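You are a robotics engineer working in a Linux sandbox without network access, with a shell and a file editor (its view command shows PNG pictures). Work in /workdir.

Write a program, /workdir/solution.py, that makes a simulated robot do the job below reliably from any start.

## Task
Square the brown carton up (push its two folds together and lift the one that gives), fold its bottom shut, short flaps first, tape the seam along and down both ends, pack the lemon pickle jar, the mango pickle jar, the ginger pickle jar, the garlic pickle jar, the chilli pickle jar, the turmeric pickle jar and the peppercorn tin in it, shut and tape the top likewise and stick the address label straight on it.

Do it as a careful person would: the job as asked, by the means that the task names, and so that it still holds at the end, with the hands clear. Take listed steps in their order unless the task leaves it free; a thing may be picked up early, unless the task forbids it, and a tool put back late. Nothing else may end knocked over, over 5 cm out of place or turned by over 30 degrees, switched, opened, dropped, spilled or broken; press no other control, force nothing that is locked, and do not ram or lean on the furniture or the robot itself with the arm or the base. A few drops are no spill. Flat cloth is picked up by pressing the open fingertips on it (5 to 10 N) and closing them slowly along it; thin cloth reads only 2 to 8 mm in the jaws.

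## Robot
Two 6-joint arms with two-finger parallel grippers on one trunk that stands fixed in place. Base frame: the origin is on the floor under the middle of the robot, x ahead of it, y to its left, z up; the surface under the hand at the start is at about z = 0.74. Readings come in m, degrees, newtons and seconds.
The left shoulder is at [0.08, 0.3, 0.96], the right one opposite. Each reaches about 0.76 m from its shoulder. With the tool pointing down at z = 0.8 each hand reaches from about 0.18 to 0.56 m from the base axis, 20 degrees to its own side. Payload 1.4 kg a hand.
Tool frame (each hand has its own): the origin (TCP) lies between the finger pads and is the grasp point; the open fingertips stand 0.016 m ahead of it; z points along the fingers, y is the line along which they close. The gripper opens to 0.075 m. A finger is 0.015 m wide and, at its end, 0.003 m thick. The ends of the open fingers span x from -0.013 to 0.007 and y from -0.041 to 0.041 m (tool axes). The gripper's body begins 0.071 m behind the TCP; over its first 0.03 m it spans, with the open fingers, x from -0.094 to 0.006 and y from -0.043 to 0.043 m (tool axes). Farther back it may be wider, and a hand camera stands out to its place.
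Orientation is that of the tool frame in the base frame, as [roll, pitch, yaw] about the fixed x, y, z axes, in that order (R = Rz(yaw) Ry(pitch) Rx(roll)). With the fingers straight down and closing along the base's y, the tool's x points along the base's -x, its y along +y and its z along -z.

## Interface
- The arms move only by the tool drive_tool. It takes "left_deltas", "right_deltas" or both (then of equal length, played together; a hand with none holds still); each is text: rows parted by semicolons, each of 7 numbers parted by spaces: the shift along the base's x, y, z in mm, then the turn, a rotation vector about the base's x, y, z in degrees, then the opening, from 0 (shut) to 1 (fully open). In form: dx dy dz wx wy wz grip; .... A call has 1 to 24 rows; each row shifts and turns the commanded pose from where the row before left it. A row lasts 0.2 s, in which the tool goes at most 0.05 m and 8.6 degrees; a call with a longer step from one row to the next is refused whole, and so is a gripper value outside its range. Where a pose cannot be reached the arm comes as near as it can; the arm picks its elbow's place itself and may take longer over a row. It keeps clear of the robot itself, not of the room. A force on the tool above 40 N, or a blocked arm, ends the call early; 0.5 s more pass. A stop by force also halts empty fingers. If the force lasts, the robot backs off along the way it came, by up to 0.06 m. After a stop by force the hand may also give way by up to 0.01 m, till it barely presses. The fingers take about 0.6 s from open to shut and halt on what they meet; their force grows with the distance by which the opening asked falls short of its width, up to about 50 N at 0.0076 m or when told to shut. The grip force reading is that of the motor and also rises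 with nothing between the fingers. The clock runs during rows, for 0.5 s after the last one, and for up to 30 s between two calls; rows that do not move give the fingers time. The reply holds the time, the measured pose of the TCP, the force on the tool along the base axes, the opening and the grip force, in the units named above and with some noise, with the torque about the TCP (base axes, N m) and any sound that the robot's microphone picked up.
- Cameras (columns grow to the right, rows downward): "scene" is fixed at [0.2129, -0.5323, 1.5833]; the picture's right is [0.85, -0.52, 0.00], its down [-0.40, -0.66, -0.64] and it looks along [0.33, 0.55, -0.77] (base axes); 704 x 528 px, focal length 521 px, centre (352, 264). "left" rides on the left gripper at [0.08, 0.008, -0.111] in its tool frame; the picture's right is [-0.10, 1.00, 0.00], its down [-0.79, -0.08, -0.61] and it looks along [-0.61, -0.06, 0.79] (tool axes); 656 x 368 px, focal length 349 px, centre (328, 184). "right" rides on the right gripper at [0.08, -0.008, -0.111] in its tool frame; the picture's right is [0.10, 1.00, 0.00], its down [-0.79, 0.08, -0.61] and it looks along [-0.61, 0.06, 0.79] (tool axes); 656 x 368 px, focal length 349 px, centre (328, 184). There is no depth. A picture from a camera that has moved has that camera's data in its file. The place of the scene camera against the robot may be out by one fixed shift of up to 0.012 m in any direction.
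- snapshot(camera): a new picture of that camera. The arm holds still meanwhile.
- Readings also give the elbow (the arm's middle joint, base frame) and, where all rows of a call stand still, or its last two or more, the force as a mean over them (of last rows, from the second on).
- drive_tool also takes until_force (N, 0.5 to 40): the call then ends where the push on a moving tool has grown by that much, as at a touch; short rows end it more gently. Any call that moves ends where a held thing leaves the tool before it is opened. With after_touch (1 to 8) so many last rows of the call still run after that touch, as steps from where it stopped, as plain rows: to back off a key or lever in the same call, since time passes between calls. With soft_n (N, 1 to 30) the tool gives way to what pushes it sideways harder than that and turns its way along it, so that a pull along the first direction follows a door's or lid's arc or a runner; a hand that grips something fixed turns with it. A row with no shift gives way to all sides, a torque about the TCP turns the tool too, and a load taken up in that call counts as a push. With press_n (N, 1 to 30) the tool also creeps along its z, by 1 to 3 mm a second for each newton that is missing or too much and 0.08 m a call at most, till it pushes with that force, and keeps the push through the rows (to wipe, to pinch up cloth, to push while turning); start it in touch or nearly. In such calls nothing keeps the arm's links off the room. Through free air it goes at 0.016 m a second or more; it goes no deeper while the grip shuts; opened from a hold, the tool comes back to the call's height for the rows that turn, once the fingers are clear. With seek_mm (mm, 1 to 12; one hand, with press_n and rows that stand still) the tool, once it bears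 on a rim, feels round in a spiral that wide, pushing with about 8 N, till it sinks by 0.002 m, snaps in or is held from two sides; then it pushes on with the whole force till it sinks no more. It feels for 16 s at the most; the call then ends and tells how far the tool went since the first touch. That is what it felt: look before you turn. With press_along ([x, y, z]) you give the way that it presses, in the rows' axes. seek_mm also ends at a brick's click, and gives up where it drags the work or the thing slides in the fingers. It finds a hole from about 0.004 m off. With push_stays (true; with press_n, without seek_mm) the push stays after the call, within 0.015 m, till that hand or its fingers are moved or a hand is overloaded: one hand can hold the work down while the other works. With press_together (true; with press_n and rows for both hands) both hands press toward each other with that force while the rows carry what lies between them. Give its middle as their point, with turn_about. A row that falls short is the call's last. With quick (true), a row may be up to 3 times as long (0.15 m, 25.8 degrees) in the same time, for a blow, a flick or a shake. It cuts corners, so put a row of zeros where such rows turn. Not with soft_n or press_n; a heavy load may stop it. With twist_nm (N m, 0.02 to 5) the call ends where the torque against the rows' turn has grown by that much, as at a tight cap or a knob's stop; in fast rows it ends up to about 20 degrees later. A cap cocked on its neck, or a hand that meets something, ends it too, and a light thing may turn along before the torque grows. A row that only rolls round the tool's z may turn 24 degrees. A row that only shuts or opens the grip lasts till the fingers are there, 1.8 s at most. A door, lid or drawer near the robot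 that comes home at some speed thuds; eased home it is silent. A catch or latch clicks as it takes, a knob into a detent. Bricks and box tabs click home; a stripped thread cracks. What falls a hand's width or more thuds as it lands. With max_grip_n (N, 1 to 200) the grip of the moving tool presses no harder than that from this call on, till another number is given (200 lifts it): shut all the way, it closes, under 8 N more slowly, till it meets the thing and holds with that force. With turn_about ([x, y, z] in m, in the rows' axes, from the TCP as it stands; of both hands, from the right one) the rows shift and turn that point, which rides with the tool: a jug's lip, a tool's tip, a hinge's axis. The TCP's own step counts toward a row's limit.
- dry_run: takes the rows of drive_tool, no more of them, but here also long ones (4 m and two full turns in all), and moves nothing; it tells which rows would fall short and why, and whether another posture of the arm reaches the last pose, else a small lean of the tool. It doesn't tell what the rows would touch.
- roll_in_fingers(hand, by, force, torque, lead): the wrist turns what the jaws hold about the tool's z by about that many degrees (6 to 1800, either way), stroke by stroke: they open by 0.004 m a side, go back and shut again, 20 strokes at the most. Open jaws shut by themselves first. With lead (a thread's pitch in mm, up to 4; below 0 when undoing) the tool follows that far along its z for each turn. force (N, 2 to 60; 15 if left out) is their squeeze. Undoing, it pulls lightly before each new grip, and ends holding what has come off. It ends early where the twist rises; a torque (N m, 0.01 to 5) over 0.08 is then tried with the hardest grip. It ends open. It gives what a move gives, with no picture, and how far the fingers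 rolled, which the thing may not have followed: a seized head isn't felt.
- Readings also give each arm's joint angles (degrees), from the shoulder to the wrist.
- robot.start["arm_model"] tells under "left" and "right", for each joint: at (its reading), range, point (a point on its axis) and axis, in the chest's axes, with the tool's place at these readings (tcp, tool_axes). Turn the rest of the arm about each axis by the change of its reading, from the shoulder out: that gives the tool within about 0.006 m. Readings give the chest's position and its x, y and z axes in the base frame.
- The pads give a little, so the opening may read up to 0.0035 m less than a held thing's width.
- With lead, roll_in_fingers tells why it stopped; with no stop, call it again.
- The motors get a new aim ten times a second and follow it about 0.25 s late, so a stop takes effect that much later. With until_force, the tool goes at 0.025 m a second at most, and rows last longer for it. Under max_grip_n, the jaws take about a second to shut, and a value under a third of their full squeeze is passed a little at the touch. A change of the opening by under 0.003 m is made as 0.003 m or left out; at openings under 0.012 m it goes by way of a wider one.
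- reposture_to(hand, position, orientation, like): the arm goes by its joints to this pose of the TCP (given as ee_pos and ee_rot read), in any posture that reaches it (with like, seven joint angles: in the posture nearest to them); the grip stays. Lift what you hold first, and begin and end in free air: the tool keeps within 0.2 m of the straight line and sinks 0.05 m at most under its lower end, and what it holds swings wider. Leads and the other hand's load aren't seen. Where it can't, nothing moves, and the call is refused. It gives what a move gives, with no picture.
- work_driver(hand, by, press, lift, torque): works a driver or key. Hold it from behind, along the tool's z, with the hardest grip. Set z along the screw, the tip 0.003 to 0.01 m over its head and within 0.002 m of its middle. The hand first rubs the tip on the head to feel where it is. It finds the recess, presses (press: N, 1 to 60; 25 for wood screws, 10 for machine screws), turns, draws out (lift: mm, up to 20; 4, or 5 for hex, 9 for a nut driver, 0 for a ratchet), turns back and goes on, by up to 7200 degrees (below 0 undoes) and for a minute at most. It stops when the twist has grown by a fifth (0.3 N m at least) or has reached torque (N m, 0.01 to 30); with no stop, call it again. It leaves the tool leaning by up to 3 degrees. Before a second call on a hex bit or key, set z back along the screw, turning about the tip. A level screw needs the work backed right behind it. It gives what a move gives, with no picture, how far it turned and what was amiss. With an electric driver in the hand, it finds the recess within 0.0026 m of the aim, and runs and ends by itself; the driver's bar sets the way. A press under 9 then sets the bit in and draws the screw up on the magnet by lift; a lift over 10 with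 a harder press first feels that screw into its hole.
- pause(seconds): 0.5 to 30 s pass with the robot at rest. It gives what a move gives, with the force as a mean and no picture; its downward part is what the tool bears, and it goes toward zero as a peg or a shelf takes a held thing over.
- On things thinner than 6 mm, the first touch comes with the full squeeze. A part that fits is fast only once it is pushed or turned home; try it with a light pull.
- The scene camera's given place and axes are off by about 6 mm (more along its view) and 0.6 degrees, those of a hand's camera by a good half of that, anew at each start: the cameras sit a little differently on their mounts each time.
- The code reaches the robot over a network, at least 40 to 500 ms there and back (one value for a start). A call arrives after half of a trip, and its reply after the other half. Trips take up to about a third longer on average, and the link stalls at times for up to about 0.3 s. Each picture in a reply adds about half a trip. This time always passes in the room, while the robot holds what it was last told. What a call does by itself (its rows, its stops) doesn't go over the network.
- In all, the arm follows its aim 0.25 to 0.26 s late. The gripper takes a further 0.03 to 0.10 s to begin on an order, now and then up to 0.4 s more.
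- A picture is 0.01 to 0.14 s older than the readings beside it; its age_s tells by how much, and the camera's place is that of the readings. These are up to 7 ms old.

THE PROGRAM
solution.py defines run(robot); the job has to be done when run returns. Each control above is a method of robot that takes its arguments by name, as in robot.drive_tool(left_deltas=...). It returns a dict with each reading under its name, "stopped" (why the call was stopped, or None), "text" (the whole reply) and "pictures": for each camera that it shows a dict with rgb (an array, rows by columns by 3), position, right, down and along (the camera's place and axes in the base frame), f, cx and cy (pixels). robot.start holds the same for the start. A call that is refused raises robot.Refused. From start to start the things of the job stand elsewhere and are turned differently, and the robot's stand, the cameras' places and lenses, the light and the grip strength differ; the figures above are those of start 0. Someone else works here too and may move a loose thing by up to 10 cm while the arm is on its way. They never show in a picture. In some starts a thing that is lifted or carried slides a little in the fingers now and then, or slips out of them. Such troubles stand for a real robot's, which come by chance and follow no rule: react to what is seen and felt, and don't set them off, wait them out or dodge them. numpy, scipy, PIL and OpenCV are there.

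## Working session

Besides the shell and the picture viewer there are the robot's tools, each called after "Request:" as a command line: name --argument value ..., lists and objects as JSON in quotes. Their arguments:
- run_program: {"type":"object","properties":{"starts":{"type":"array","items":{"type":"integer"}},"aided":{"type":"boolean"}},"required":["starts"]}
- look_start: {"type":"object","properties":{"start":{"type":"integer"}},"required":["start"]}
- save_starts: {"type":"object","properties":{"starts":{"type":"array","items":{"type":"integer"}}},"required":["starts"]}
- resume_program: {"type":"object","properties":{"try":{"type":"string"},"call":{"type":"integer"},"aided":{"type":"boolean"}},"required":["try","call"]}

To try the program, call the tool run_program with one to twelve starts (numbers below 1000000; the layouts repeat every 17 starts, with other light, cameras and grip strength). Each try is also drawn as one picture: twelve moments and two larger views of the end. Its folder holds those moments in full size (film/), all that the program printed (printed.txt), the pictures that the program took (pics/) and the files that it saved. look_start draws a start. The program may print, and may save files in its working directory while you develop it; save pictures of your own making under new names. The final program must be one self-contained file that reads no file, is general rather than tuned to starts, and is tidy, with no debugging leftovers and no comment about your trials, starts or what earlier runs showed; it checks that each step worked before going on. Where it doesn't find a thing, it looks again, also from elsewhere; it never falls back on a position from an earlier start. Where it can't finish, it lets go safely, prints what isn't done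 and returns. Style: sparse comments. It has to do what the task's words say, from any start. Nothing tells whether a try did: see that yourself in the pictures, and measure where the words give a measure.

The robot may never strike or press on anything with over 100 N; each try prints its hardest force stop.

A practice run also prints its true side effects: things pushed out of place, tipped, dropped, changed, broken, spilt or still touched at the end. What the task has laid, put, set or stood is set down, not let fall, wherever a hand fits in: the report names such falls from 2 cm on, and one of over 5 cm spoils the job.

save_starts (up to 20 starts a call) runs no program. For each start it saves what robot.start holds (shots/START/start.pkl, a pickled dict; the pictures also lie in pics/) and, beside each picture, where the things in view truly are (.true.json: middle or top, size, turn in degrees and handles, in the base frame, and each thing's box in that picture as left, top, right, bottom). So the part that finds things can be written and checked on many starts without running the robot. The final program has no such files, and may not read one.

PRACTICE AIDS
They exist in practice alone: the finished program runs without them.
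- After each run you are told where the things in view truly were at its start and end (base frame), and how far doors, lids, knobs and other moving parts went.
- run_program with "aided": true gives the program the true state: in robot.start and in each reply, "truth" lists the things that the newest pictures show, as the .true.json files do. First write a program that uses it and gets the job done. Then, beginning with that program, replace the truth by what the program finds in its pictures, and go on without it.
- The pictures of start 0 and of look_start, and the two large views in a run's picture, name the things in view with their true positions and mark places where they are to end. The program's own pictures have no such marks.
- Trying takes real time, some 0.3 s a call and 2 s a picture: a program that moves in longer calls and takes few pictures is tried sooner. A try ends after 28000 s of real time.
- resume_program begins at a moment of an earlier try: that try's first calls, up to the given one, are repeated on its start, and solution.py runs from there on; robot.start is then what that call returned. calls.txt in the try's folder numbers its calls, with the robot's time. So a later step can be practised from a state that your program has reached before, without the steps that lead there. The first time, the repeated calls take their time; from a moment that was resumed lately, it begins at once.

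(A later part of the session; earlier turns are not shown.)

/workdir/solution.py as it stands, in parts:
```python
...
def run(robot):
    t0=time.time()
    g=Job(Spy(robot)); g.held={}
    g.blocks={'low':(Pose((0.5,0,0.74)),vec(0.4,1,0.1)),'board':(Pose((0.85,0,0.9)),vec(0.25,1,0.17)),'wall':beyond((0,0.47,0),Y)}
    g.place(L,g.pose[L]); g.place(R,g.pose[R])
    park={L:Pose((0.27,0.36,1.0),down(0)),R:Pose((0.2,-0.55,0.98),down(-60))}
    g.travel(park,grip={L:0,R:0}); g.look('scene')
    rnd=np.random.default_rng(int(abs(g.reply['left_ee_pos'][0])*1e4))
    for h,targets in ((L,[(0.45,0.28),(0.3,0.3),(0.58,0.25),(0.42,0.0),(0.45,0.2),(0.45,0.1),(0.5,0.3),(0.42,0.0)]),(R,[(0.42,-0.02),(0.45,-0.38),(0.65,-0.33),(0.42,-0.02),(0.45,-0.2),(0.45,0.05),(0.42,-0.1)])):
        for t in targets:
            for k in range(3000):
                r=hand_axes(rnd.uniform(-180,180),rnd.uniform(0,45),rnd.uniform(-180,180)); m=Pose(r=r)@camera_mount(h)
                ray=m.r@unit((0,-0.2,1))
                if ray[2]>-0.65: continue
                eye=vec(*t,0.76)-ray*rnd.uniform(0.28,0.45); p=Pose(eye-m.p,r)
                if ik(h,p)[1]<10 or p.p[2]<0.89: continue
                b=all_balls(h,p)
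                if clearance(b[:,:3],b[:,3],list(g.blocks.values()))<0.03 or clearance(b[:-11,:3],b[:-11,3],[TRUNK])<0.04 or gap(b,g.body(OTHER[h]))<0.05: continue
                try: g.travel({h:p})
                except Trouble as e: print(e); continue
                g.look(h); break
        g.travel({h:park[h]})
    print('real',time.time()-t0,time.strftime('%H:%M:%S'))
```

```bash
cd /workdir; cat dev/kin.py dev/motion.py
```

```text
import math
import numpy as np
import cv2
from scipy.spatial.transform import Rotation, Slerp
from scipy.optimize import least_squares

L, R = 'left', 'right'
SIDE = {L: 1.0, R: -1.0}
OTHER = {L: R, R: L}
X, Y, Z = np.eye(3)
TABLE = 0.74


def vec(*a):
    return np.array(a, float)


def unit(v):
    v = np.asarray(v, float)
    return v / np.linalg.norm(v)


def rot(axis, deg):
    return Rotation.from_rotvec(unit(axis) * math.radians(deg)).as_matrix()


def rexp(v):
    return Rotation.from_rotvec(v).as_matrix()


def rlog(m):
    return Rotation.from_matrix(m).as_rotvec()


def angle_between(a, b):
    return math.degrees(np.linalg.norm(rlog(a @ b.T)))


def wrap(deg, period=360.0):
    return (deg + period / 2) % period - period / 2


def heading(deg):
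    return vec(math.cos(math.radians(deg)), math.sin(math.radians(deg)), 0)


def bearing(v):
    return math.degrees(math.atan2(v[1], v[0]))


def tool_axes(z, x):
    """Tool orientation with the fingers along z and the camera side toward x."""
    z = unit(z)
    x = unit(np.asarray(x, float) - z * np.dot(x, z))
    return np.column_stack([x, np.cross(z, x), z])


def down(yaw=0.0, lean=0.0):
    """Fingers down, the hand's back toward `yaw`, the fingertips leaning `lean` degrees that way."""
    return rot(Z, yaw) @ rot(Y, -lean) @ tool_axes(-Z, -X)


class Pose:
    def __init__(self, p=(0, 0, 0), r=None):
        self.p = np.array(p, float)
        self.r = np.eye(3) if r is None else np.array(r, float)

    def __matmul__(self, o):
        if isinstance(o, Pose):
            return Pose(self.p + self.r @ o.p, self.r @ o.r)
        return np.asarray(o, float) @ self.r.T + self.p

    def inv(self):
        return Pose(-self.r.T @ self.p, self.r.T)

    def shifted(self, v):
        return Pose(self.p + v, self.r)

    def turned(self, m, about=None):
        c = self.p if about is None else np.asarray(about, float)
        return Pose(c + m @ (self.p - c), m @ self.r)

    def toward(self, o, t):
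        return Pose(self.p + t * (o.p - self.p), rexp(t * rlog(o.r @ self.r.T)) @ self.r)

    def __repr__(self):
        return 'Pose(%s, z%s x%s)' % (np.round(self.p, 4), np.round(self.r[:, 2], 3), np.round(self.r[:, 0], 3))


# Joints: base yaw (to the left), shoulder, elbow, wrist pitch, wrist yaw (to the left), roll.
UPPER, FORE, FORE_TILT, WRIST = 0.264, math.hypot(0.245, 0.06), math.degrees(math.atan2(0.06, 0.245)), 0.074
WRIST_TO_TCP = vec(0.044, 0, 0.1663)
Q_LOW = vec(-148, -88, 2, -88, -88, -118)
Q_HIGH = vec(148, 118, 175, 88, 88, 118)


def joints_from_reading(hand, a):
    s = -SIDE[hand]
    return vec(s * a[0], a[1], a[3], a[4], -s * (a[5] - 90), s * a[6])


def reading_from_joints(hand, q):
    s = -SIDE[hand]
    return [s * q[0], q[1], 0.0, q[2], q[3], 90 - s * q[4], s * q[5]]


def _turn(i, deg):
    c, s = math.cos(math.radians(deg)), math.sin(math.radians(deg))
    if i == 0:
        return np.array([[1, 0, 0], [0, c, -s], [0, s, c]])
    if i == 1:
        return np.array([[c, 0, s], [0, 1, 0], [-s, 0, c]])
    return np.array([[c, -s, 0], [s, c, 0], [0, 0, 1]])


def chain(hand, q):
    """The tool's pose, and a point on and the direction of each joint's axis."""
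    base = vec(0.06, 0.3 * SIDE[hand], 0.96)
    r1 = _turn(2, q[0])
    shoulder = base + 0.02 * r1[:, 0]
    r2 = r1 @ _turn(1, q[1])
    elbow = shoulder + UPPER * r2[:, 2]
    r3 = r2 @ _turn(1, q[2] - 90)
    pitch = elbow + r3 @ vec(0.245, 0, 0.06)
    r4 = r3 @ _turn(1, q[3])
    wrist = pitch + WRIST * r4[:, 0]
    r5 = r4 @ _turn(2, q[4])
    r6 = r5 @ _turn(0, q[5]) @ np.array([[0, 0, 1], [0, 1, 0], [-1, 0, 0]])
    points = np.array([base, shoulder, elbow, pitch, wrist, wrist])
    axes = np.array([Z, r1[:, 1], r1[:, 1], r1[:, 1], r4[:, 2], r5[:, 0]])
    return Pose(wrist + r6 @ WRIST_TO_TCP, r6), points, axes


def fk(hand, q):
    return chain(hand, q)[0]


def ik(hand, pose):
    """Joint angles for a pose and the margin to the nearest joint limit in degrees (negative: out of reach)."""
    w = pose.p - pose.r @ WRIST_TO_TCP - vec(0.06, 0.3 * SIDE[hand], 0.96)
    q1 = bearing(w)
    m = _turn(2, -q1) @ pose.r
    zx, zy, zz = m[:, 2]
    q5 = math.degrees(math.asin(max(-1.0, min(1.0, zy))))
    dip = math.degrees(math.atan2(-zz, zx))
    a = math.hypot(w[0], w[1]) - 0.02 - WRIST * math.cos(math.radians(dip))
    b = w[2] + WRIST * math.sin(math.radians(dip))
    d = math.hypot(a, b)
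    c = (d * d - UPPER ** 2 - FORE ** 2) / (2 * UPPER * FORE)
    bend = math.acos(max(-1.0, min(1.0, c)))
    q2 = math.degrees(math.atan2(a, b) - math.atan2(FORE * math.sin(bend), UPPER + FORE * math.cos(bend)))
    q3 = math.degrees(bend) + FORE_TILT
    q4 = wrap(dip + 90 - q2 - q3)
    rest = (_turn(1, dip) @ _turn(2, q5)).T @ m
    q6 = math.degrees(math.atan2(rest[2, 1], rest[1, 1]))
    q = vec(q1, q2, q3, q4, q5, q6)
    margin = min((q - Q_LOW).min(), (Q_HIGH - q).min(), (UPPER + FORE - 0.004 - d) * 500)
    return q, margin


def jacobian(hand, q, point=None):
    pose, points, axes = chain(hand, q)
    p = pose.p if point is None else point
    return np.vstack([np.cross(axes, p - points).T, axes.T])


def tip_pose(point, r, ahead=0.016):
    """The tool's pose that puts the fingertips at a point."""
    return Pose(np.asarray(point, float) - r @ vec(-0.003, 0, ahead), r)


STIFFNESS = vec(80, 80, 80, 20, 10, 10)


def loaded(hand, pose, force, point=None):
    """The command that makes the soft arm push with a force while it stands at the pose."""
    q = ik(hand, pose)[0]
    torque = jacobian(hand, q, point)[:3].T @ np.asarray(force, float)
    return fk(hand, q + np.degrees(torque / STIFFNESS))


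def camera_mount(hand):
    s = SIDE[hand]
    axes = np.column_stack([(-0.097 * s, 0.995, 0), (-0.788, -0.077 * s, -0.611), (-0.608, -0.06 * s, 0.792)])
    return Pose((0.0803, 0.008 * s, -0.110), Rotation.from_matrix(axes).as_matrix())


def viewing(hand, eye, target, below):
    """The tool's pose that puts its camera at `eye`, looking at `target`, the picture's down toward `below`."""
    along = unit(np.asarray(target, float) - eye)
    d = unit(np.asarray(below, float) - along * np.dot(below, along))
    return Pose(eye, np.column_stack([np.cross(d, along), d, along])) @ camera_mount(hand).inv()


def palm(hand, yaw, roll, dip=25.0, ahead=15.0):
    """Fingers pointing inward at an end wall of a box that faces `yaw`, rolled about the box's long axis."""
    s = SIDE[hand]
    z = rot(Z, s * ahead) @ vec(0, -s * math.cos(math.radians(dip)), -math.sin(math.radians(dip)))
    return rot(Z, yaw) @ rot(z, -s * roll) @ tool_axes(z, np.cross(z, Y) * -np.sign(np.cross(z, Y)[0]))


def eased(hand, pose, margin=8.0, about=(-0.003, 0, 0.016)):
    """The pose, turned about a point of the tool as little as keeps the joints off their limits."""
    if ik(hand, pose)[1] >= margin:
        return pose
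    pivot = pose @ vec(*about)

    def misfit(v):
        q, least = ik(hand, pose.turned(rexp(v), pivot))
        return np.r_[np.degrees(v), 8 * np.maximum(margin - np.r_[q - Q_LOW, Q_HIGH - q, least], 0)]

    return pose.turned(rexp(least_squares(misfit, np.zeros(3), diff_step=None, x_scale=0.1, max_nfev=40).x), pivot)
from kin import *
import re


class Trouble(Exception):
    pass


class Camera:
    def __init__(self, shot, pose=None):
        self.rgb = shot['rgb']
        self.f, self.cx, self.cy = shot['f'], shot['cx'], shot['cy']
        axes = np.column_stack([shot['right'], shot['down'], shot['along']])
        self.pose = pose or Pose(shot['position'], Rotation.from_matrix(axes).as_matrix())

    def project(self, pts):
        c = (np.asarray(pts, float) - self.pose.p) @ self.pose.r
        z = np.maximum(c[..., 2], 1e-4)
        return np.stack([self.cx + self.f * c[..., 0] / z, self.cy + self.f * c[..., 1] / z], -1) - 0.5

    def rays(self, uv):
        uv = np.asarray(uv, float) + 0.5
        d = np.stack([(uv[..., 0] - self.cx) / self.f, (uv[..., 1] - self.cy) / self.f, np.ones(uv.shape[:-1])], -1)
        return d @ self.pose.r.T

    def on_plane(self, uv, z):
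        d = self.rays(uv)
        return self.pose.p + d * ((z - self.pose.p[2]) / d[..., 2])[..., None]


class Rig:
    """Both arms: readings, the commanded poses and motion along paths."""

    def __init__(self, robot):
        self.robot = robot
        self.pose, self.q, self.force, self.moment, self.width, self.squeeze = {}, {}, {}, {}, {}, {}
        self.read(robot.start)
        self.aim = dict(self.pose)
        self.grip = {h: min(1.0, self.width[h] / 0.0745) for h in (L, R)}

    def read(self, reply):
        self.reply = reply
        if 'clock' not in reply:
            return
        self.clock = reply['clock']
        for h in (L, R):
            self.pose[h] = Pose(reply[h + '_ee_pos'], Rotation.from_euler('xyz', reply[h + '_ee_rot'], degrees=True).as_matrix())
            self.q[h] = joints_from_reading(h, reply[h + '_joint angles'])
            self.force[h] = np.array(reply.get(h + '_mean force', reply[h + '_wrist_force']), float)
            self.moment[h] = np.array(reply[h + '_moment'], float)
            self.width[h] = reply[h + '_width']
            self.squeeze[h] = reply[h + '_gripper_force']

    def call(self, name, **args):
        reply = getattr(self.robot, name)(**args)
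        self.read(reply)
        return reply

    def look(self, camera):
        return Camera(self.call('snapshot', camera=camera)['pictures'][camera])

    def play(self, paths, **options):
        """Plays lists of (pose, grip), one entry a row; returns why it stopped, or None."""
        n = max(len(p) for p in paths.values())
        paths = {h: list(p) + [p[-1]] * (n - len(p)) for h, p in paths.items()}
        for h, path in paths.items():
            for pose, _ in path:
                q, margin = ik(h, pose)
                if margin < -4:
                    raise Trouble('the %s hand cannot reach %s %s' % (h, pose, np.round(q)))
        for i in range(0, n, 24):
            args, part = {}, {h: [(self.aim[h], self.grip[h])] + path[i:i + 24] for h, path in paths.items()}
            for h, path in part.items():
                rows = []
                for (at, _), (pose, grip) in zip(path, path[1:]):
                    step = np.r_[(pose.p - at.p) * 1000, np.degrees(rlog(pose.r @ at.r.T))]
                    rows.append(' '.join('%.3f' % v for v in step) + ' %.4f' % grip)
                args[h + '_deltas'] = ';'.join(rows)
            reply = self.call('drive_tool', **args, **options)
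            row = re.search(r'row (\d+)', reply['stopped'] or '')
            for h, path in part.items():
                self.aim[h], self.grip[h] = path[-1]
                if row:
                    k = min(int(row.group(1)), len(path) - 1)
                    a, b = path[k - 1][0], path[k][0]
                    d = b.p - a.p
                    t = (self.pose[h].p - a.p) @ d / (d @ d) if d @ d > 1e-8 else 1.0
                    self.aim[h] = Pose(a.p + t * d, a.toward(b, min(1.0, max(0.0, t))).r)
                    self.grip[h] = path[k][1]
                if np.linalg.norm(self.aim[h].p - self.pose[h].p) > 0.012 and reply['stopped']:
                    self.aim[h] = self.pose[h]
            if reply['stopped']:
                return reply['stopped']
            for key, text in reply.items():
                if 'hand out of reach' in key:
                    short = re.findall(r'short by ([\d.]+) m and ([\d.]+) deg', str(text))
                    if any(float(m) > 0.012 or float(deg) > 10 for m, deg in short):
                        raise Trouble(key)
        return None

    def place(self, hand, pose):
        """Goes to a pose given outright, which also brings the commanded pose back in step."""
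        self.call('reposture_to', hand=hand, position=[float(v) for v in pose.p],
                  orientation=[float(v) for v in Rotation.from_matrix(pose.r).as_euler('xyz', degrees=True)],
                  like=[float(v) for v in reading_from_joints(hand, ik(hand, pose)[0])])
        self.aim[hand] = pose

    def go(self, targets, speed=0.2, turn=38.0, grip=None, rest=0, **options):
        """Straight moves through each hand's list of poses, in step with one another."""
        targets = {h: [eased(h, p, 4) for p in ([t] if isinstance(t, Pose) else t)] for h, t in targets.items()}
        legs = max(len(t) for t in targets.values())
        paths = {h: [] for h in targets}
        grips = {h: (grip or {}).get(h, self.grip[h]) for h in targets}
        at = {h: self.aim[h] for h in targets}
        for k in range(legs):
            to = {h: t[min(k, len(t) - 1)] for h, t in targets.items()}
            n = max(1, max(math.ceil(max(np.linalg.norm(to[h].p - at[h].p) / speed, angle_between(to[h].r, at[h].r) / turn) / 0.2 - 1e-6) for h in to))
            for h in to:
                paths[h] += [(at[h].toward(to[h], (i + 1) / n), grips[h]) for i in range(n)]
            at = to
        for h in paths:
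            paths[h] += [paths[h][-1]] * rest
        return self.play(paths, **options)

    def swing(self, targets, grip=None, speed=0.22, **options):
        """Moves through each hand's list of poses with the joints turning evenly."""
        paths = {}
        for h, poses in targets.items():
            g = (grip or {}).get(h, self.grip[h])
            q, paths[h] = ik(h, self.aim[h])[0], []
            for pose in [poses] if isinstance(poses, Pose) else poses:
                to = ik(h, eased(h, pose, 4))[0]
                fine = [fk(h, q + (to - q) * t) for t in np.linspace(0, 1, 25)]
                worst = max(max(np.linalg.norm(a.p - b.p) / speed, angle_between(a.r, b.r) / 41.0) for a, b in zip(fine, fine[1:]))
                n = max(1, math.ceil(worst * 24 / 0.2), math.ceil(np.abs(to - q).max() / 12))
                paths[h] += [(fk(h, q + (to - q) * (i + 1) / n), g) for i in range(n)]
                q = to
        return self.play(paths, **options)

    def jaws(self, grips, **options):
        return self.play({h: [(self.aim[h], g)] for h, g in grips.items()}, **options)
```

```bash
cd /workdir; cat dev/shape.py dev/gun.py dev/box.py dev/plan.py dev/jars.py
```

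```text
from kin import *
import functools
import heapq

TRUNK = (Pose((0.045, 0, 0.86)), vec(0.115, 0.48, 0.03))
TOP = (Pose((0.5, 0, TABLE - 0.5)), vec(0.34, 1.0, 0.5))
NO_BALLS = np.zeros((0, 4))


@functools.lru_cache(None)
def tool_balls(opening):
    """Balls (x, y, z, radius) that cover the gripper and its camera, in the tool's frame."""
    balls = []
    for side in (-1, 1):
        for back, reach, rib in ((0.002, 0.008, 0.003), (0.015, 0.014, 0.005), (0.03, 0.023, 0.008), (0.045, 0.035, 0.012),
                                 (0.06, 0.052, 0.016), (0.078, 0.08, 0.02)):
            r = rib / 2 + 0.001
            balls += [(x, side * (opening + rib) / 2, 0.016 - back, r) for x in np.linspace(0.007 - r, r - reach, 2 + int(reach / 0.02))]
    balls += [(x, y, -0.086, 0.016) for x in (-0.009, -0.044, -0.079) for y in (-0.03, 0, 0.03)]
    balls += [(-0.044, 0, z, 0.036) for z in (-0.11, -0.14, -0.166)]
    return np.array(balls + [(0.02, 0, -0.11, 0.008), (0.045, 0, -0.11, 0.008), (0.08, 0, -0.111, 0.02)])


def moved(pose, balls):
    return np.column_stack([pose @ balls[:, :3], balls[:, 3]])


def hand_balls(pose, opening):
    return moved(pose, tool_balls(round(opening, 3)))


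def link_balls(points, axes):
    _, shoulder, elbow, pitch, wrist, _ = points
    knee = elbow + 0.06 * np.cross(rot(axes[2], FORE_TILT) @ unit(pitch - elbow), axes[2])
    balls = [(*(shoulder + (elbow - shoulder) * t), 0.045) for t in (0.3, 0.55, 0.8, 1.0)]
    balls += [(*(knee + (pitch - knee) * t), 0.04) for t in (0.15, 0.45, 0.75)]
    return np.array(balls + [(*pitch, 0.045), (*(pitch + wrist) / 2, 0.045), (*wrist, 0.045), (*(wrist + 0.06 * axes[4]), 0.04)])


def arm_balls(hand, pose):
    return link_balls(*chain(hand, ik(hand, pose)[0])[1:])


def all_balls(hand, pose, opening=0.0):
    return np.vstack([hand_balls(pose, opening), arm_balls(hand, pose)])


def gap(a, b):
    return (np.linalg.norm(a[:, None, :3] - b[None, :, :3], axis=2) - a[:, None, 3] - b[None, :, 3]).min()


def clearance(points, radii, blocks):
    """The least distance of balls from blocks, each a frame and its half sizes."""
    origins, axes, halves = (np.array(part) for part in zip(*((f.p, f.r, half) for f, half in blocks)))
    d = np.abs(np.einsum('...nbi,bij->...nbj', points[..., None, :] - origins, axes)) - halves
    return (np.linalg.norm(np.maximum(d, 0), axis=-1) + np.minimum(d.max(-1), 0) - radii[:, None]).min((-1, -2))


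def route(hand, start, goal, blocks, other, opening, held=NO_BALLS, spare=0.025):
    """Poses to swing through from start to goal, clear of the blocks and the other arm; None if there is no way."""
    carried = np.vstack([tool_balls(round(opening, 3)), held])
    weight = vec(1, 1, 0.7, 0.4, 0.35, 0.25)

    def room(q):
        pose, points, axes = chain(hand, q)
        arm = link_balls(points, axes)
        balls = np.vstack([moved(pose, carried), arm[4:]])
        free = min(clearance(balls[:, :3], balls[:, 3], blocks + [TRUNK, TOP]), gap(np.vstack([balls, arm[:4]]), other) - 0.025)
        return min(free, gap(balls[:len(carried)], arm[:3]))

    ends = [ik(hand, pose)[0] for pose in (start, goal)]
    near = [min(room(q), spare) - 0.002 for q in ends]

    def fits(q):
        return room(q) > min([spare] + [least + 0.0008 * np.linalg.norm((q - end) * weight) for least, end in zip(near, ends)])

    def clear(a, b):
        ts = np.linspace(0, 1, 3 + int(np.linalg.norm((b - a) * weight) / 2.2))[1:-1]
        return all(fits(a + (b - a) * t) for t in ts[np.argsort(np.arange(len(ts)) * 0.618 % 1)])

    if clear(*ends):
        return [goal]
    nodes, random = list(ends), np.random.default_rng(0)
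    for pose, q in zip((start, goal), ends):
        away = [d * way for d in (0.04, 0.09, 0.15) for way in (Z, -pose.r[:, 2], unit(Z - pose.r[:, 2] + 1e-6))]
        nodes += [ik(hand, pose.shifted(v))[0] for v in away] + [q - vec(0, d, 0, 0, 0, 0) for d in (12, 24, 36)]
    known = {}
    for batch in range(4):
        for _ in range(40 * batch):
            t = random.choice([0, random.random(), 1])
            nodes.append(ends[0] + (ends[1] - ends[0]) * t + random.normal((0, -18, 0, 0, 0, 0), 15) * random.random() * 1.6)
        nodes = ends + [q for q in nodes[2:] if min((q - Q_LOW).min(), (Q_HIGH - q).min()) > 5 and fits(q)]
        length = np.linalg.norm((np.array(nodes)[:, None] - np.array(nodes)) * weight, axis=2) + 6
        queue, done = [(0.0, 0.0, [0])], set()
        while queue:
            _, cost, path = heapq.heappop(queue)
            i = path[-1]
            if i in done:
                continue
            if i:
                key = (tuple(nodes[path[-2]]), tuple(nodes[i]))
                if key not in known:
                    known[key] = clear(nodes[path[-2]], nodes[i])
                if not known[key]:
                    continue
            if i == 1:
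                return [fk(hand, nodes[k]) for k in path[1:-1]] + [goal]
            done.add(i)
            for k in np.r_[1, np.argsort(length[i])[1:14]]:
                if k not in done:
                    heapq.heappush(queue, (cost + length[i, k] + length[k, 1], cost + length[i, k], path + [k]))
    return None
from kin import *
ROLLER = vec(0.237, -0.046, 0)
ROLLER_R = 0.0125

def gun_axes(travel, tilt):
    t = heading(travel); b = math.radians(tilt)
    gx = -Z * math.cos(b) + t * math.sin(b); gy = -(t * math.cos(b) + Z * math.sin(b))
    return np.column_stack([gx, gy, np.cross(gx, gy)])

def gun_at(point, travel, tilt):
    r = gun_axes(travel, tilt)
    return Pose(np.asarray(point) - r @ ROLLER, r)

def grasp(along, slant, reverse, side=1, deep=0.002):
    """The tool's pose in the gun's frame."""
    s = math.radians(slant)
    return Pose((along, 0, -side * deep), tool_axes(vec(math.sin(s), 0, -side * math.cos(s)), X if reverse else -X))

def gun_balls(g):
    b = [(x, 0, 0.15 * (x - 0.09), 0.022) for x in (-0.05, -0.015, 0.015, 0.05)]
    b += [(0.128 + 0.03 * math.cos(a), 0.025 + 0.03 * math.sin(a), 0, 0.032) for a in np.arange(6) * math.pi / 3]
    b += [(0.2, -0.015, 0, 0.03), (0.234, -0.033, 0.014, 0.016), (0.234, -0.033, -0.014, 0.016)]
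    b = np.array(b)
    return np.column_stack([g @ b[:, :3], b[:, 3]])

HOLD = grasp(0.05, 20, 1, deep=0.003)


def gun_command(gun, force=(0, 0, 0)):
    """The right tool's command that carries the gun at this pose, its roller pushing with the force."""
    q = ik(R, gun @ HOLD)[0]
    torque = jacobian(R, q, gun @ vec(0.115, 0.015, 0))[:3].T @ vec(0, 0, 4.0) + jacobian(R, q, gun @ ROLLER)[:3].T @ np.asarray(force, float)
    return fk(R, q + np.degrees(torque / STIFFNESS))
from kin import *
HALF_L, HALF_W, WALL, FLAP = 0.11, 0.08, 0.096, 0.08


def hand_axes(toward, lean, spin=0.0):
    return down(toward, lean) @ rot(Z, spin)


def tipped(tube, spot, n=9, bend=26.0, skew=48.0):
    """The left tool's poses that stand the lying tube (x along its axis) on its far end at the spot."""
    hinge = vec(-WALL / 2, 0.03, HALF_W - 0.002)
    flat = Pose(hinge + vec(-0.058, 0, 0), tool_axes(heading(-skew), heading(90 - skew)))
    bent = flat.turned(rot(Y, bend), hinge)
    y0, y1 = bearing(tube.r[:, 0]), bearing(spot.r[:, 0]) - 90
    out = []
    for t in np.linspace(0, 1, n + 1):
        a = math.radians(90 * t)
        p = tube.p + (spot.p - tube.p) * t
        p[2] = TABLE + (FLAP + WALL / 2) * math.sin(a) + HALF_W * math.cos(a) + (0.012 if t else 0)
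        last = Pose(p, rot(Z, y0 + (y1 - y0) * t) @ rot(Y, 90 * t))
        out.append(last @ bent)
    last = last.shifted(-0.014 * Z)
    return tube @ flat.turned(rot(Y, bend)), out, [last @ bent, last @ flat]


def on_flap(box, out, angle, reach, along=0.0, off=0.003):
    """A point on a flap's outer face; `out` is its wall's normal in the box's frame, whose origin is the rim's middle."""
    out = np.asarray(out, float)
    a = math.radians(angle)
    hinge = out * (HALF_L - 0.002) - 0.004 * Z if out[0] else out * (HALF_W - 0.002)
    return box @ (hinge + reach * (Z * math.cos(a) - out * math.sin(a)) + off * (out * math.cos(a) + Z * math.sin(a)) + along * np.abs(np.cross(Z, out)))
from kin import *
from shape import *
from box import *

ENDS, SIDES = (X, -X), (Y, -Y)


def flap_frame(box, out, angle):
    """A flap's frame: origin mid-hinge, x along the hinge, y toward its free edge, z out of its outer face."""
    out, a = np.asarray(out, float), math.radians(angle)
    hinge = out * (HALF_L - 0.002) - 0.004 * Z if out[0] else out * (HALF_W - 0.002)
    up, normal = Z * math.cos(a) - out * math.sin(a), out * math.cos(a) + Z * math.sin(a)
    return box @ Pose(hinge, np.column_stack([np.cross(up, normal), up, normal]))


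def panels(box, angles):
    """Blocks (frame, half sizes) of the walls and of the upper flaps at the given angles: +x, -x, +y, -y."""
    depth = box.p[2] - TABLE
    blocks = []
    for out, angle in zip(ENDS + SIDES, angles):
        half = HALF_W if out[0] else HALF_L
        blocks.append((flap_frame(box, out, 0) @ Pose((0, -depth / 2, 0)), vec(half, depth / 2, 0.002)))
        blocks.append((flap_frame(box, out, angle) @ Pose((0, FLAP / 2, 0)), vec(half, FLAP / 2, 0.002)))
    return blocks


def beyond(point, normal):
    """The half space on the far side of an upright plane, as a block."""
    n = unit(normal)
    return Pose(np.asarray(point, float) + n, np.column_stack([n, np.cross(Z, n), Z])), vec(1, 2, 2)


TURNS = np.array([hand_axes(toward, lean, spin) for lean in (0, 12, 24, 36, 48, 60, 72)
                  for toward in (np.arange(0, 360, 15 if lean > 20 else 30) if lean else [0]) for spin in range(0, 360, 15)])


def choose(hand, steps, opening=0.0, tip=(-0.003, 0, 0.016), turns=TURNS, bend=26.0, spare=0.028, report=None):
    """Tool poses that bring a point of the tool to each step's point with the hand clear of that step's blocks."""
    balls = hand_balls(Pose(), opening)
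    back = np.maximum(0.016 - balls[:, 2], 0)
    balls, back = balls[back > spare], back[back > spare]
    room = np.clip(back * 0.3, 0.006, 0.022)
    offsets = np.einsum('kij,nj->kni', turns, balls[:, :3] - tip)
    alive, scores = np.arange(len(turns)), []
    for point, blocks in steps:
        score = np.full(len(turns), -9.0)
        free = np.minimum(clearance(point + offsets, balls[:, 3] + room, blocks + [TRUNK, TOP]), 0) / 0.015 + 1
        for k in np.flatnonzero(free > 0):
            score[k] = min(free[k], ik(hand, Pose(point - turns[k] @ tip, turns[k]))[1] / 22)
        scores.append(score)
    keep = [np.flatnonzero(s > min(0.2, s.max() - 0.3)) for s in scores]
    cost, trail = (1 - scores[0][keep[0]]) ** 2, []
    for a, b, s in zip(keep, keep[1:], scores[1:]):
        turn = np.degrees(np.arccos(np.clip((turns[b].reshape(-1, 9) @ turns[a].reshape(-1, 9).T - 1) / 2, -1, 1)))
        total = cost + 0.03 * (turn / bend) ** 2 + 5.0 * (turn > bend)
        trail.append(total.argmin(1))
        cost = total.min(1) + (1 - s[b]) ** 2
    picks = [int(cost.argmin())]
    for t in trail[::-1]:
        picks.append(int(t[picks[-1]]))
    picks = [k[i] for k, i in zip(keep, picks[::-1])]
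    if report is not None:
        report.append([round(float(s[k]), 2) for s, k in zip(scores, picks)])
    return [Pose(point - turns[k] @ tip, turns[k]) for (point, _), k in zip(steps, picks)]


def describe(box, pose):
    z = box.r.T @ pose.r[:, 2]
    x = box.r.T @ pose.r[:, 0]
    return '(to%4.0f ln%3.0f cam%4.0f)' % (bearing(z), math.degrees(math.acos(-z[2])), bearing(x))
from plan import *

# Places in the carton (along, across), the lean of the hand, and the side to which its camera points.
SLOTS = [(-0.077, 0, 35, X), (0.077, 0, 0, X), (-0.039, 0.047, 0, Y), (-0.039, -0.047, 0, -Y),
         (0.039, 0.047, 0, Y), (0.039, -0.047, 0, -Y), (0.002, 0, 0, X)]
FLOOR = TABLE + 0.009


def jar_block(top):
    return Pose(top * vec(1, 1, 0.5) + Z * TABLE / 2), vec(0.023, 0.023, (top[2] - TABLE) / 2)


def jar_gap(balls, tops):
    """The least distance of balls from standing jars, each given by the middle of its lid."""
    if not len(tops):
        return 1.0
    d = balls[:, None, :3] - np.asarray(tops)
    return (np.hypot(np.maximum(np.hypot(d[..., 0], d[..., 1]) - 0.025, 0), np.maximum(d[..., 2], 0)) - balls[:, 3:]).min()


def jar_grips(hand, top, others, blocks, leans, deep=0.004):
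    """Ways to hold a standing jar, the best first, as (score, pose)."""
    out = bearing(top - vec(0.06, 0.3 * SIDE[hand], 0))
    ways = []
    for lean in leans:
        for yaw in np.arange(-105, 106, 15) if lean == 0 else np.arange(-45, 46, 15):
            pose = Pose(top - Z * (deep + 0.00022 * lean), down(out + yaw, lean))
            poses = (pose, pose.shifted(0.035 * Z - 0.01 * pose.r[:, 2]))
            reach = min(ik(hand, p)[1] for p in poses)
            if reach > 3:
                balls = np.vstack([all_balls(hand, p, 0.072) for p in poses])
                room = min(jar_gap(balls, others), clearance(balls[:, :3], balls[:, 3], blocks + [TOP, TRUNK]))
                ways.append((min(reach / 12, room / 0.014, 1) - 0.002 * lean - 0.0003 * abs(yaw), pose))
    return sorted(ways, key=lambda way: -way[0])
```

```bash
cd /workdir; cat dev/job.py dev/devtools.py dev/viz.py dev/layouts.py; cat tmp/p.sh
```

```text
from motion import *
from plan import *
from gun import *
from jars import *


class Job(Rig):
    blocks = {}
    held = {}

    def body(self, hand, pose=None):
        pose = pose or self.aim[hand]
        return np.vstack([all_balls(hand, pose, 0.075 * self.grip[hand]), moved(pose, self.held.get(hand, NO_BALLS))])

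    def travel(self, targets, grip=None, speed=0.25):
        """Takes the hands to these poses by clear ways, together where they cannot meet."""
        paths, swept = {}, {h: self.body(h) for h in (L, R)}
        for h, goal in targets.items():
            opening = 0.075 * max(self.grip[h], (grip or {}).get(h, 0))
            args = (h, self.aim[h], eased(h, goal, 4), list(self.blocks.values()))
            path = route(*args, swept[OTHER[h]], opening, self.held.get(h, NO_BALLS))
            if path is None and paths:
                self.swing(paths, grip, speed)
                paths, path = {}, route(*args, self.body(OTHER[h]), opening, self.held.get(h, NO_BALLS))
            if path is None:
                raise Trouble('there is no clear way for the %s hand' % h)
            paths[h] = path
            qs = [ik(h, p)[0] for p in [self.aim[h]] + path]
            swept[h] = np.vstack([self.body(h, fk(h, a + (b - a) * t))[-26:] for a, b in zip(qs, qs[1:]) for t in np.linspace(0, 1, 4)])
        return self.swing(paths, grip, speed)

    def tip(self, hand):
        return self.pose[hand] @ vec(-0.003, 0, 0.016)

    def fold(self, box, flaps, end, force, reach=0.066, step=16.0, report=None):
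        """Each hand's fingertip turns its flap, never far ahead of where the flaps have got to."""
        def felt(h):
            p = flap_frame(box, flaps[h][0], 0).inv() @ self.tip(h)
            r = math.hypot(p[1], p[2])
            return math.degrees(math.atan2(-p[2], p[1]) + math.asin(min(1.0, 0.004 / r))), r

        now = {h: felt(h)[0] for h in flaps}
        push = {h: 0.0 for h in flaps}
        bias = {h: (self.aim[h].p - self.pose[h].p) * Z for h in flaps}
        for _ in range(18):
            aim = min(end, min(now.values()) + step)
            targets, wanted = {}, {}
            for h, (out, along, axes) in flaps.items():
                turn = max(0.0, aim - now[h])
                wanted[h] = reach - min(0.015, 0.0005 * (now[h] - min(now.values())))
                point = flap_frame(box, out, now[h] + turn / 4) @ vec(along, wanted[h], 0.004 - wanted[h] * math.radians(0.75 * turn))
                need = max(0.0, force(now[h] + turn) + push[h])
                pose = eased(h, tip_pose(point, axes(now[h] + turn)), 14)
                targets[h] = loaded(h, pose, -need * flap_frame(box, out, now[h] + turn / 3).r[:, 2]).shifted(bias[h])
            self.go(targets, speed=0.1)
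            for h, (out, along, axes) in flaps.items():
                now[h], r = felt(h)
                push[h] = float(np.clip(push[h] + 0.1 * (aim - now[h]), -4, 5))
                bias[h] = bias[h] + 0.7 * np.clip(wanted[h] - r, -0.01, 0.01) * flap_frame(box, out, now[h]).r[:, 1]
            if report:
                report(aim, now, push)
            if aim >= end and min(now.values()) > end - 7:
                return True
        return False

    def stand_on_end(self, box, goal):
        """Two finger pads pinch the long walls at one upper corner and lift it till the carton stands on the other end."""
        axes = {L: (112, 60, 270), R: (-84, 60, 90)}
        pads = {L: vec(-0.003, 0.0375, 0.016), R: vec(-0.003, 0.0375, 0.016)}
        bias = {h: 0.008 * Z for h in axes}

        def hands(t, x, z, off=0.0, push=12.0):
            at, poses = box.toward(goal, t), {}
            for h, (toward, lean, spin) in axes.items():
                r = hand_axes(bearing(at.r[:, 0]) + toward, lean, spin)
                pads[h][1] = -0.0375 * np.sign(r[2, 1])
                point = at @ vec(x, -SIDE[h] * (HALF_W + off), z)
                pose = eased(h, Pose(point - r @ pads[h], r), 8, pads[h])
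                poses[h] = loaded(h, pose, SIDE[h] * push * at.r[:, 1], point).shifted(bias[h])
            return poses

        self.travel(hands(0, 0.072, -0.034, 0.03, 0), grip={L: 1, R: 1})
        for h in axes:
            miss = box @ vec(0.072, 0, -0.034) - self.pose[h] @ pads[h]
            bias[h] = bias[h] + 0.7 * box.r @ (box.r.T @ miss * vec(1, 0, 1))
        self.go(hands(0, 0.072, -0.034, push=0), speed=0.08)
        self.go(hands(0, 0.072, -0.034), speed=0.08)
        for step in ((0.2, 0.07, -0.005), (0.6, 0.04, 0.035), (1, 0, 0.072), (1, -0.015, 0.04), (1, -0.022, 0.005)):
            self.go(hands(*step), speed=0.08)
            self.note({h: self.pose[h] @ pads[h] for h in axes})
        self.go(hands(1, -0.022, 0.008, 0.03, 0), speed=0.08)
        spot = sum(self.pose[h] @ pads[h] for h in axes) / 2
        return Pose(spot * vec(1, 1, 0) + goal.r @ vec(-0.034, 0, TABLE + HALF_L), goal.r @ rot(Y, 90))

    def set_upright(self, base, goal):
        """The right hand takes the near long flap of the carton that stands on its end, and turns its opening up."""
        def hold(skew, along, deep=0.022):
            return tip_pose(vec(along, HALF_W - 0.002, WALL + FLAP - deep), tool_axes(rot(Y, -skew) @ -Z, -X))

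        def carton(t, lift):
            r = rot(Z, bearing(base.r[:, 2]) * (1 - t) + 108 * t) @ rot(Y, 90 * (1 - t))
            middle = (base @ (Z * WALL / 2)) * (1 - t) + vec(0.45, -0.03, 0) * t
            return Pose((middle - r @ Z * WALL / 2) * vec(1, 1, 0) + Z * (TABLE + HALF_L * math.cos(t * math.pi / 2) + lift), r)

        grip = hold(35, -0.035)
        self.travel({R: (base @ grip).shifted(0.05 * base.r[:, 2] + 0.012 * Z)}, grip={R: 0.9})
        self.go({R: (base @ grip).shifted(0.008 * Z)}, speed=0.08)
        self.jaws({R: 0})
        print('grip', self.width[R])
        self.go({R: [carton(t, 0.014) @ grip for t in np.linspace(0, 1, 7)] + [carton(1, 0.003) @ grip]}, speed=0.1, turn=25)
        self.jaws({R: 0.3})
        self.go({R: (carton(1, 0.006) @ hold(0, -0.02))})
        self.jaws({R: 0})
        self.go({R: Pose(goal.p * vec(1, 1, 0) + Z * (TABLE + 0.006), goal.r) @ hold(0, -0.02)}, speed=0.08, turn=25, rest=1)
        self.jaws({R: 0.5})
        self.go({R: self.aim[R].shifted(0.05 * Z)})

    def settle(self, hand, pose, tries=2, within=0.002, speed=0.1):
        """Goes to the pose and makes up for what the soft joints leave; returns the offset that this took."""
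        bias = np.zeros(3)
        for k in range(tries + 1):
            self.go({hand: pose.shifted(bias)}, speed=speed)
            miss = pose.p - self.pose[hand].p
            if k == tries or np.linalg.norm(miss) < within:
                return bias
            bias = bias + 0.85 * miss

    def shift(self, box, goal):
        """The left hand takes the open carton by its near short flap and slides it to the goal."""
        hold = tip_pose(vec(HALF_L - 0.002, 0, FLAP - 0.04), tool_axes(-Z, Y))
        self.travel({L: (box @ hold).shifted(0.06 * Z)}, grip={L: 0.6})
        self.go({L: (box @ hold).shifted(0.006 * Z)}, speed=0.1)
        self.jaws({L: 0}, max_grip_n=200)
        self.settle(L, (goal @ hold).shifted(self.pose[L].p * Z - (box @ hold).p * Z), speed=0.08)
        self.go({L: self.pose[L].shifted(0.005 * Z)}, grip={L: 0.5}, rest=1)
        self.go({L: self.aim[L].shifted(0.06 * Z)})

    def take(self, hand, pose):
        above = pose.shifted(0.035 * Z - 0.01 * pose.r[:, 2])
        self.travel({hand: above}, grip={hand: 1})
        bias = self.settle(hand, above, 1)
        self.go({hand: pose.shifted(bias)}, speed=0.08)
        self.jaws({hand: 0}, max_grip_n=30)
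        return self.pose[hand]

    def hold_seam(self, box):
        """The left hand's open fingertips press both long flaps down near their near end."""
        hold = tip_pose(box @ vec(0.075, 0, 0.002), down(bearing(-box.r[:, 0]), 30))
        self.travel({L: hold.shifted(0.08 * Z)}, grip={L: 1})
        hold = hold.shifted((self.aim[L].p - self.pose[L].p) * (1, 1, 0))
        self.go({L: [hold.shifted(0.035 * Z), loaded(L, hold.shifted(0.015 * Z), -8 * Z), loaded(L, hold, -18 * Z)]}, speed=0.05, rest=2)
        self.go({L: self.aim[L]}, grip={L: 0.6}, rest=2)

    def tape(self, box, note):
        seam, bias = bearing(box.r[:, 0]), np.zeros(3)

        def roll(x, z, tilt, push=(0, 0, 0), free=(0, 0.4, 0), speed=0.05):
            self.go({R: gun_command(gun_at(box @ (vec(x, 0, z) + bias), seam, tilt), box.r @ vec(*push))}, speed=speed, turn=25)
            at = box.inv() @ (self.pose[R] @ HOLD.inv() @ ROLLER)
            bias[:] = np.clip(bias + free * (vec(x, 0, z) - at), -0.02, 0.02)
            note('%.3f %.3f' % (x, z), at)
            return at

        at = roll(-0.17, -0.04, 3, speed=0.1)
        note('view', at)
        for x in np.arange(-0.16, -0.08, 0.01):
            last, at = at, roll(x, -0.05, 3, free=(0, 0.4, 0.4))
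            if x - at[0] > 0.012 and at[0] - last[0] < 0.004:
                break
        wall = at[0]
        wall = roll(wall, -0.035, 3, (5, 0, 0), (0, 0.4, 0.3))[0]
        for z in np.arange(-0.015, 0.04, 0.008):
            at = roll(wall, z, 3, (4 if z < 0 else 3, 0, 0), (0, 0.4, 0.3))
            if at[0] > wall + 0.016:
                break
        else:
            at = roll(wall + 0.03, 0.03, 3)
        bias[2] = 0
        at = roll(max(at[0], wall + 0.028), 0.01, 0, (0, 0, -4))
        note('view', at)
        top = at[2] - 0.004
        at = roll(-0.05, top, -10, (0, 0, -5))
        note('view', at)
        side = tip_pose(box @ vec(0.06, -0.058, 0.004), hand_axes(seam + 120, 64, 0))
        self.go({L: self.pose[L].shifted(0.03 * Z)}, speed=0.15)
        self.go({L: side.shifted(0.03 * Z)}, grip={L: 0})
        self.go({L: loaded(L, side, -18 * Z)}, speed=0.08)
        for x, tilt in ((-0.01, -22), (0.03, -34), (0.065, -44), (0.09, -50)):
            at = roll(x, top, tilt, (0, 0, -5))
        note('view', at)
        x, top = max(at[0], 0.085), at[2]
        for _ in range(10):
            x += 0.008
            at = roll(x, top, -50, (2, 0, -5))
            if at[2] < top - 0.008:
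                break
        for k in range(5):
            at = roll(at[0] + 0.004 * k + 0.002, top - 0.028, -50, (0, 0, -1))
            if at[2] < top - 0.02:
                break
        wall = roll(at[0] - 0.012, top - 0.026, -50, (-5, 0, 0))[0]
        roll(wall, top - 0.026, -50, (-6, 0, 0))
        roll(wall, top - 0.068, -50, (-6, 0, -2))
        roll(wall, top - 0.068, -34, (-5, 0, 0))
        roll(wall + 0.028, top - 0.063, -35)
        self.go({L: self.pose[L].shifted((0.0, 0.08, 0.05))})
        roll(wall + 0.028, 0.06, -25, speed=0.1)
        roll(0, 0.08, -25, speed=0.15)
import pickle, os, time, sys
import numpy as np
from kin import *
np.set_printoptions(precision=4, suppress=True, linewidth=170)

class Spy:
    """Development wrapper: numbers calls, logs replies."""
    def __init__(self, robot, n=0):
        self._r = robot; self.n = n; self.start = robot.start; self.Refused = robot.Refused; self.truth = {}
        self.log = open('log.pkl', 'ab'); self.hook = None
        self._t(robot.start)
    def _t(self, r):
        self.seen = {t['name']: t for t in r.get('truth', [])}
        self.truth.update(self.seen)
    def __getattr__(self, name):
        def f(**a):
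            try:
                r = getattr(self._r, name)(**a)
            except self.Refused as e:
                print('REFUSED', name, e); raise
            self.n += 1
            self._t(r)
            rr = {k: v for k, v in r.items() if k != 'pictures'}
            rr['cams'] = {c: {k: v for k, v in p.items() if k != 'rgb'} for c, p in r.get('pictures', {}).items()}
            pickle.dump((self.n, name, a, rr), self.log); self.log.flush()
            extra = {k: v for k, v in r.items() if not any(k.endswith(s) for s in ('_ee_pos','_ee_rot','_wrist_force','_moment','_width','_gripper_force','_joint angles','_elbow','mean force',"z of")) and k not in ('text','truth','pictures','clock','chest position','chest axes','taken','stopped')}
            extra = {k: v for k, v in extra.items() if not k.startswith('stop')}
            st = r.get('stopped')
            if st and 'as much as was asked' in st: st = None
            if st or extra: print('  [%d %s] %s %s' % (self.n, name, (st or '')[:150], str(extra)[:250] if extra else ''))
            return r
        return f

def show(rig, tag='', hands=(L, R)):
    for h in hands:
        e = rig.pose[h].p - rig.aim[h].p
        print('#%d t%.0f %s %s p%s err%s %.1fdeg F%s M%s w%.4f g%.1f' % (rig.robot.n, rig.clock, tag, h[0], np.round(rig.pose[h].p, 4), np.round(e * 1000, 1), angle_between(rig.pose[h].r, rig.aim[h].r), np.round(rig.force[h],1), np.round(rig.moment[h],2), rig.width[h], rig.squeeze[h]))

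def cart(spy):
    s = ''
    for n, t in spy.seen.items():
        if n == 'brown carton': s += ' C%s yaw%s tilt%s' % (t['centre'], t['yaw'], t['tilt'])
        elif 'now' in t: s += ' %s=%s' % (n.replace('brown carton ', '').replace(' flap', '').replace(' ','_'), t['now'])
    return s

def save(rig, tag, **more):
    d = {k: v for k, v in rig.__dict__.items() if k not in ('robot', 'reply')}
    pickle.dump((rig.robot.n, d, more), open('state_%s.pkl' % tag, 'wb'))
    print('SAVED', tag, 'at call', rig.robot.n, 't', rig.clock)

def load(cls, robot, run, tag):
    n, d, more = pickle.load(open('/workdir/runs/%s/state_%s.pkl' % (run, tag), 'rb'))
    rig = cls.__new__(cls); rig.__dict__.update(d); rig.robot = Spy(robot, n); rig.reply = robot.start
    return rig, more

def ang(g, tag, cam='scene'):
    g.look(cam); s = g.robot.seen
    w = [t['now'] if 'back' not in n else round(180 - t['now'], 1) for n, t in s.items() if 'wall' in n][:1]
    c = s.get('brown carton', {})
    print(tag, 'walls', w, c.get('centre'), c.get('yaw'), c.get('tilt'), ' '.join('%s=%s' % (n.split()[2][0] + n.split()[3][0], t['now']) for n, t in sorted(s.items()) if 'flap' in n))

_PIV = {'front bottom': (0, -0.078, -0.048), 'back bottom': (0, 0.078, -0.048), 'left bottom': (0.108, 0, -0.044), 'right bottom': (-0.108, 0, -0.044),
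        'front top': (0, -0.078, 0.048), 'back top': (0, 0.078, 0.048), 'left top': (0.108, 0, 0.044), 'right top': (-0.108, 0, 0.044)}

def true_box(spy):
    """Carton frame: x toward the left wall, y toward the back wall, z toward the top."""
    a, b = [], []
    for k, p in _PIV.items():
        t = spy.seen.get('brown carton %s flap' % k)
        if t: a.append(p); b.append(t['pivot'])
    a, b = np.array(a), np.array(b)
    if len(a) < 3: return None
    r = Rotation.align_vectors(b - b.mean(0), a - a.mean(0))[0].as_matrix()
    return Pose(b.mean(0) - r @ a.mean(0), r)

def true_rim(spy):
    """Frame at the middle of the upper rim, x along the seam to the left."""
    f = true_box(spy)
    u = f.r[:, 0] * np.sign(f.r[1, 0])
    return Pose(f.p + Z * 0.048, rot(Z, bearing(u)))

def bx(g, tag, cam='scene'):
    g.look(cam); s = g.robot.seen; f = true_box(g.robot)
    w = [t['now'] if 'back' not in n else round(180 - t['now'], 1) for n, t in s.items() if 'wall' in n][:1]
    print('#%d' % g.robot.n, tag, 'walls', w, f and 'c%s u%.0f tilt%.0f' % (np.round(f.p, 3), bearing(f.r[:, 0]), math.degrees(math.acos(min(1, max(-1, f.r[2, 2]))))), ' '.join('%s=%.0f' % (n.split()[2][0] + n.split()[3][0], t['now']) for n, t in sorted(s.items()) if 'flap' in n), [n for n in s if 'tape' in n and 'gun' not in n] or '')

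def rim_now(g, end='bottom'):
    """Rim frame from the true flap pivots (looks with the scene camera)."""
    g.look('scene'); s = g.robot.seen
    fl = {n.split()[2]: t for n, t in s.items() if 'flap' in n}
    long = next(t for k, t in fl.items() if k in ('front', 'back'))
    u = np.array(long['axis']); u = u * np.sign(u[1]); u[2] = 0; u = unit(u)
    if 'front' in fl and 'back' in fl: c = (np.array(fl['front']['pivot']) + fl['back']['pivot']) / 2
    elif 'left' in fl and 'right' in fl: c = (np.array(fl['left']['pivot']) + fl['right']['pivot']) / 2
    else: c = true_box(g.robot).p
    c[2] = true_box(g.robot).p[2] + 0.048
    return Pose(c, rot(Z, bearing(u)))

def gs(g, tag, box, cams=('scene',)):
    from gun import HOLD, ROLLER
    m = g.pose[R] @ HOLD.inv(); loc = box.r.T @ m.r
    names = set()
    for c in cams:
        g.look(c); names |= {n for n in g.robot.seen if 'tape' in n and 'gun' not in n}
    s = g.robot.seen; f = true_box(g.robot)
    print('#%d' % g.robot.n, tag, 'roller', np.round(box.inv() @ (m @ ROLLER), 3), 'beta %.0f roll %.0f yaw %.0f' % (math.degrees(math.atan2(loc[0, 0], -loc[2, 0])), math.degrees(math.asin(loc[2, 2])), math.degrees(math.asin(loc[0, 2]))),
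          'F', np.round(box.r.T @ g.force[R]), f and np.round(box.inv() @ f.p, 3), ' '.join('%s=%.0f' % (n.split()[2][0] + n.split()[3][0], t['now']) for n, t in sorted(s.items()) if 'flap' in n and ('front' in n or 'back' in n)), names or '')
import json,sys,pickle
sys.path.insert(0,'/workdir/tmp')
from motion import *
from PIL import Image,ImageDraw
from mont import mont
np.set_printoptions(precision=4,suppress=True,linewidth=170)
def cam(path):
    path=path.replace('.png','')
    j=json.load(open(path+'.json'));j['rgb']=np.array(Image.open(path+'.png').convert('RGB'))
    return Camera(j)
def ortho(c,x0,x1,y0,y1,z,res=0.0005,grid=0.02,gamma=0.7):
    xs=np.arange(x1,x0,-res);ys=np.arange(y1,y0,-res)
    P=np.stack([xs[:,None]+0*ys,ys+0*xs[:,None],np.full((len(xs),len(ys)),z)],-1)
    uv=c.project(P).astype(np.float32)
    im=cv2.remap(c.rgb,uv[...,0],uv[...,1],cv2.INTER_CUBIC)
    im=Image.fromarray((255*(im/255.)**gamma).astype(np.uint8));d=ImageDraw.Draw(im,'RGBA')
    if grid:
        for x in np.arange(np.ceil(x0/grid)*grid,x1,grid): d.line([(0,(x1-x)/res),(im.width,(x1-x)/res)],fill=(0,255,255,70));d.text((0,(x1-x)/res),'%.2f'%x,fill=(0,0,255,255))
        for y in np.arange(np.ceil(y0/grid)*grid,y1,grid): d.line([((y1-y)/res,0),((y1-y)/res,im.height)],fill=(0,255,255,70));d.text(((y1-y)/res,0),'%.2f'%y,fill=(0,0,255,255))
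    return im
def log(run):
    out=[];f=open('/workdir/runs/%s/log.pkl'%run,'rb')
    while True:
        try: out.append(pickle.load(f))
        except EOFError: return out
import json,glob,math,numpy as np
def layout(s):
    T={}
    for f in sorted(glob.glob('/workdir/shots/%d/pics/*.true.json'%s)+glob.glob('/workdir/shots/%d/*.true.json'%s)):
        j=json.load(open(f)); j=j if isinstance(j,list) else j.get('things',j)
        for t in j: T.setdefault(t['name'],t)
    return T
#!/bin/bash
# head of printed.txt of the newest run (the run's reply shows its tail), then a montage
run=$(ls -d /workdir/runs/* | tail -n 1); date +%H:%M; n=$1; shift
[ $n -gt 0 ] && cut -c1-170 $run/printed.txt | head -n $n
[ $# -gt 0 ] && /workdir/tmp/m.sh $(basename $run) "$@"
exit 0
```

```bash
cd /workdir; sed -i "s/g.reply\['left_ee_pos'\]\[0\]/robot.start['right_ee_pos'][0]/" solution.py; ls runs | tr '\n' ' ' | tail -c 600; ls shots; ls shots/0 shots/0/pics; df -h /workdir | tail -1
```

```text
029_start6 030_start6 031_start6 032_start6 033_start6 034_start6 035_start6 036_start6 037_start6 038_start6 039_start6 040_start6 041_start6 042_start6 043_start6 044_start6 045_start6 046_start6 047_start6 048_start6 049_start6 050_start6 051_start6 052_start6 053_start6 054_start6 055_start6 056_start6 057_start6 058_start6 059_start6 060_start6 061_start6 062_start6 063_start6 064_start6 065_start6 066_start6 067_start6 068_start6 069_start6 070_start6 071_start6 072_start6 073_start6 074_start6 075_start6 076_start6 077_start17 077_start18 077_start22 077_start28 077_start31 077_start33 0
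1
10
11
12
13
14
15
16
2
3
4
5
6
7
8
9
shots/0:
pics
start.pkl

shots/0/pics:
000_left.json
000_left.png
000_left.true.json
000_right.json
000_right.png
000_right.true.json
000_scene.json
000_scene.png
000_scene.true.json
/dev/vda        252G  2.3G   79G   3% /
```

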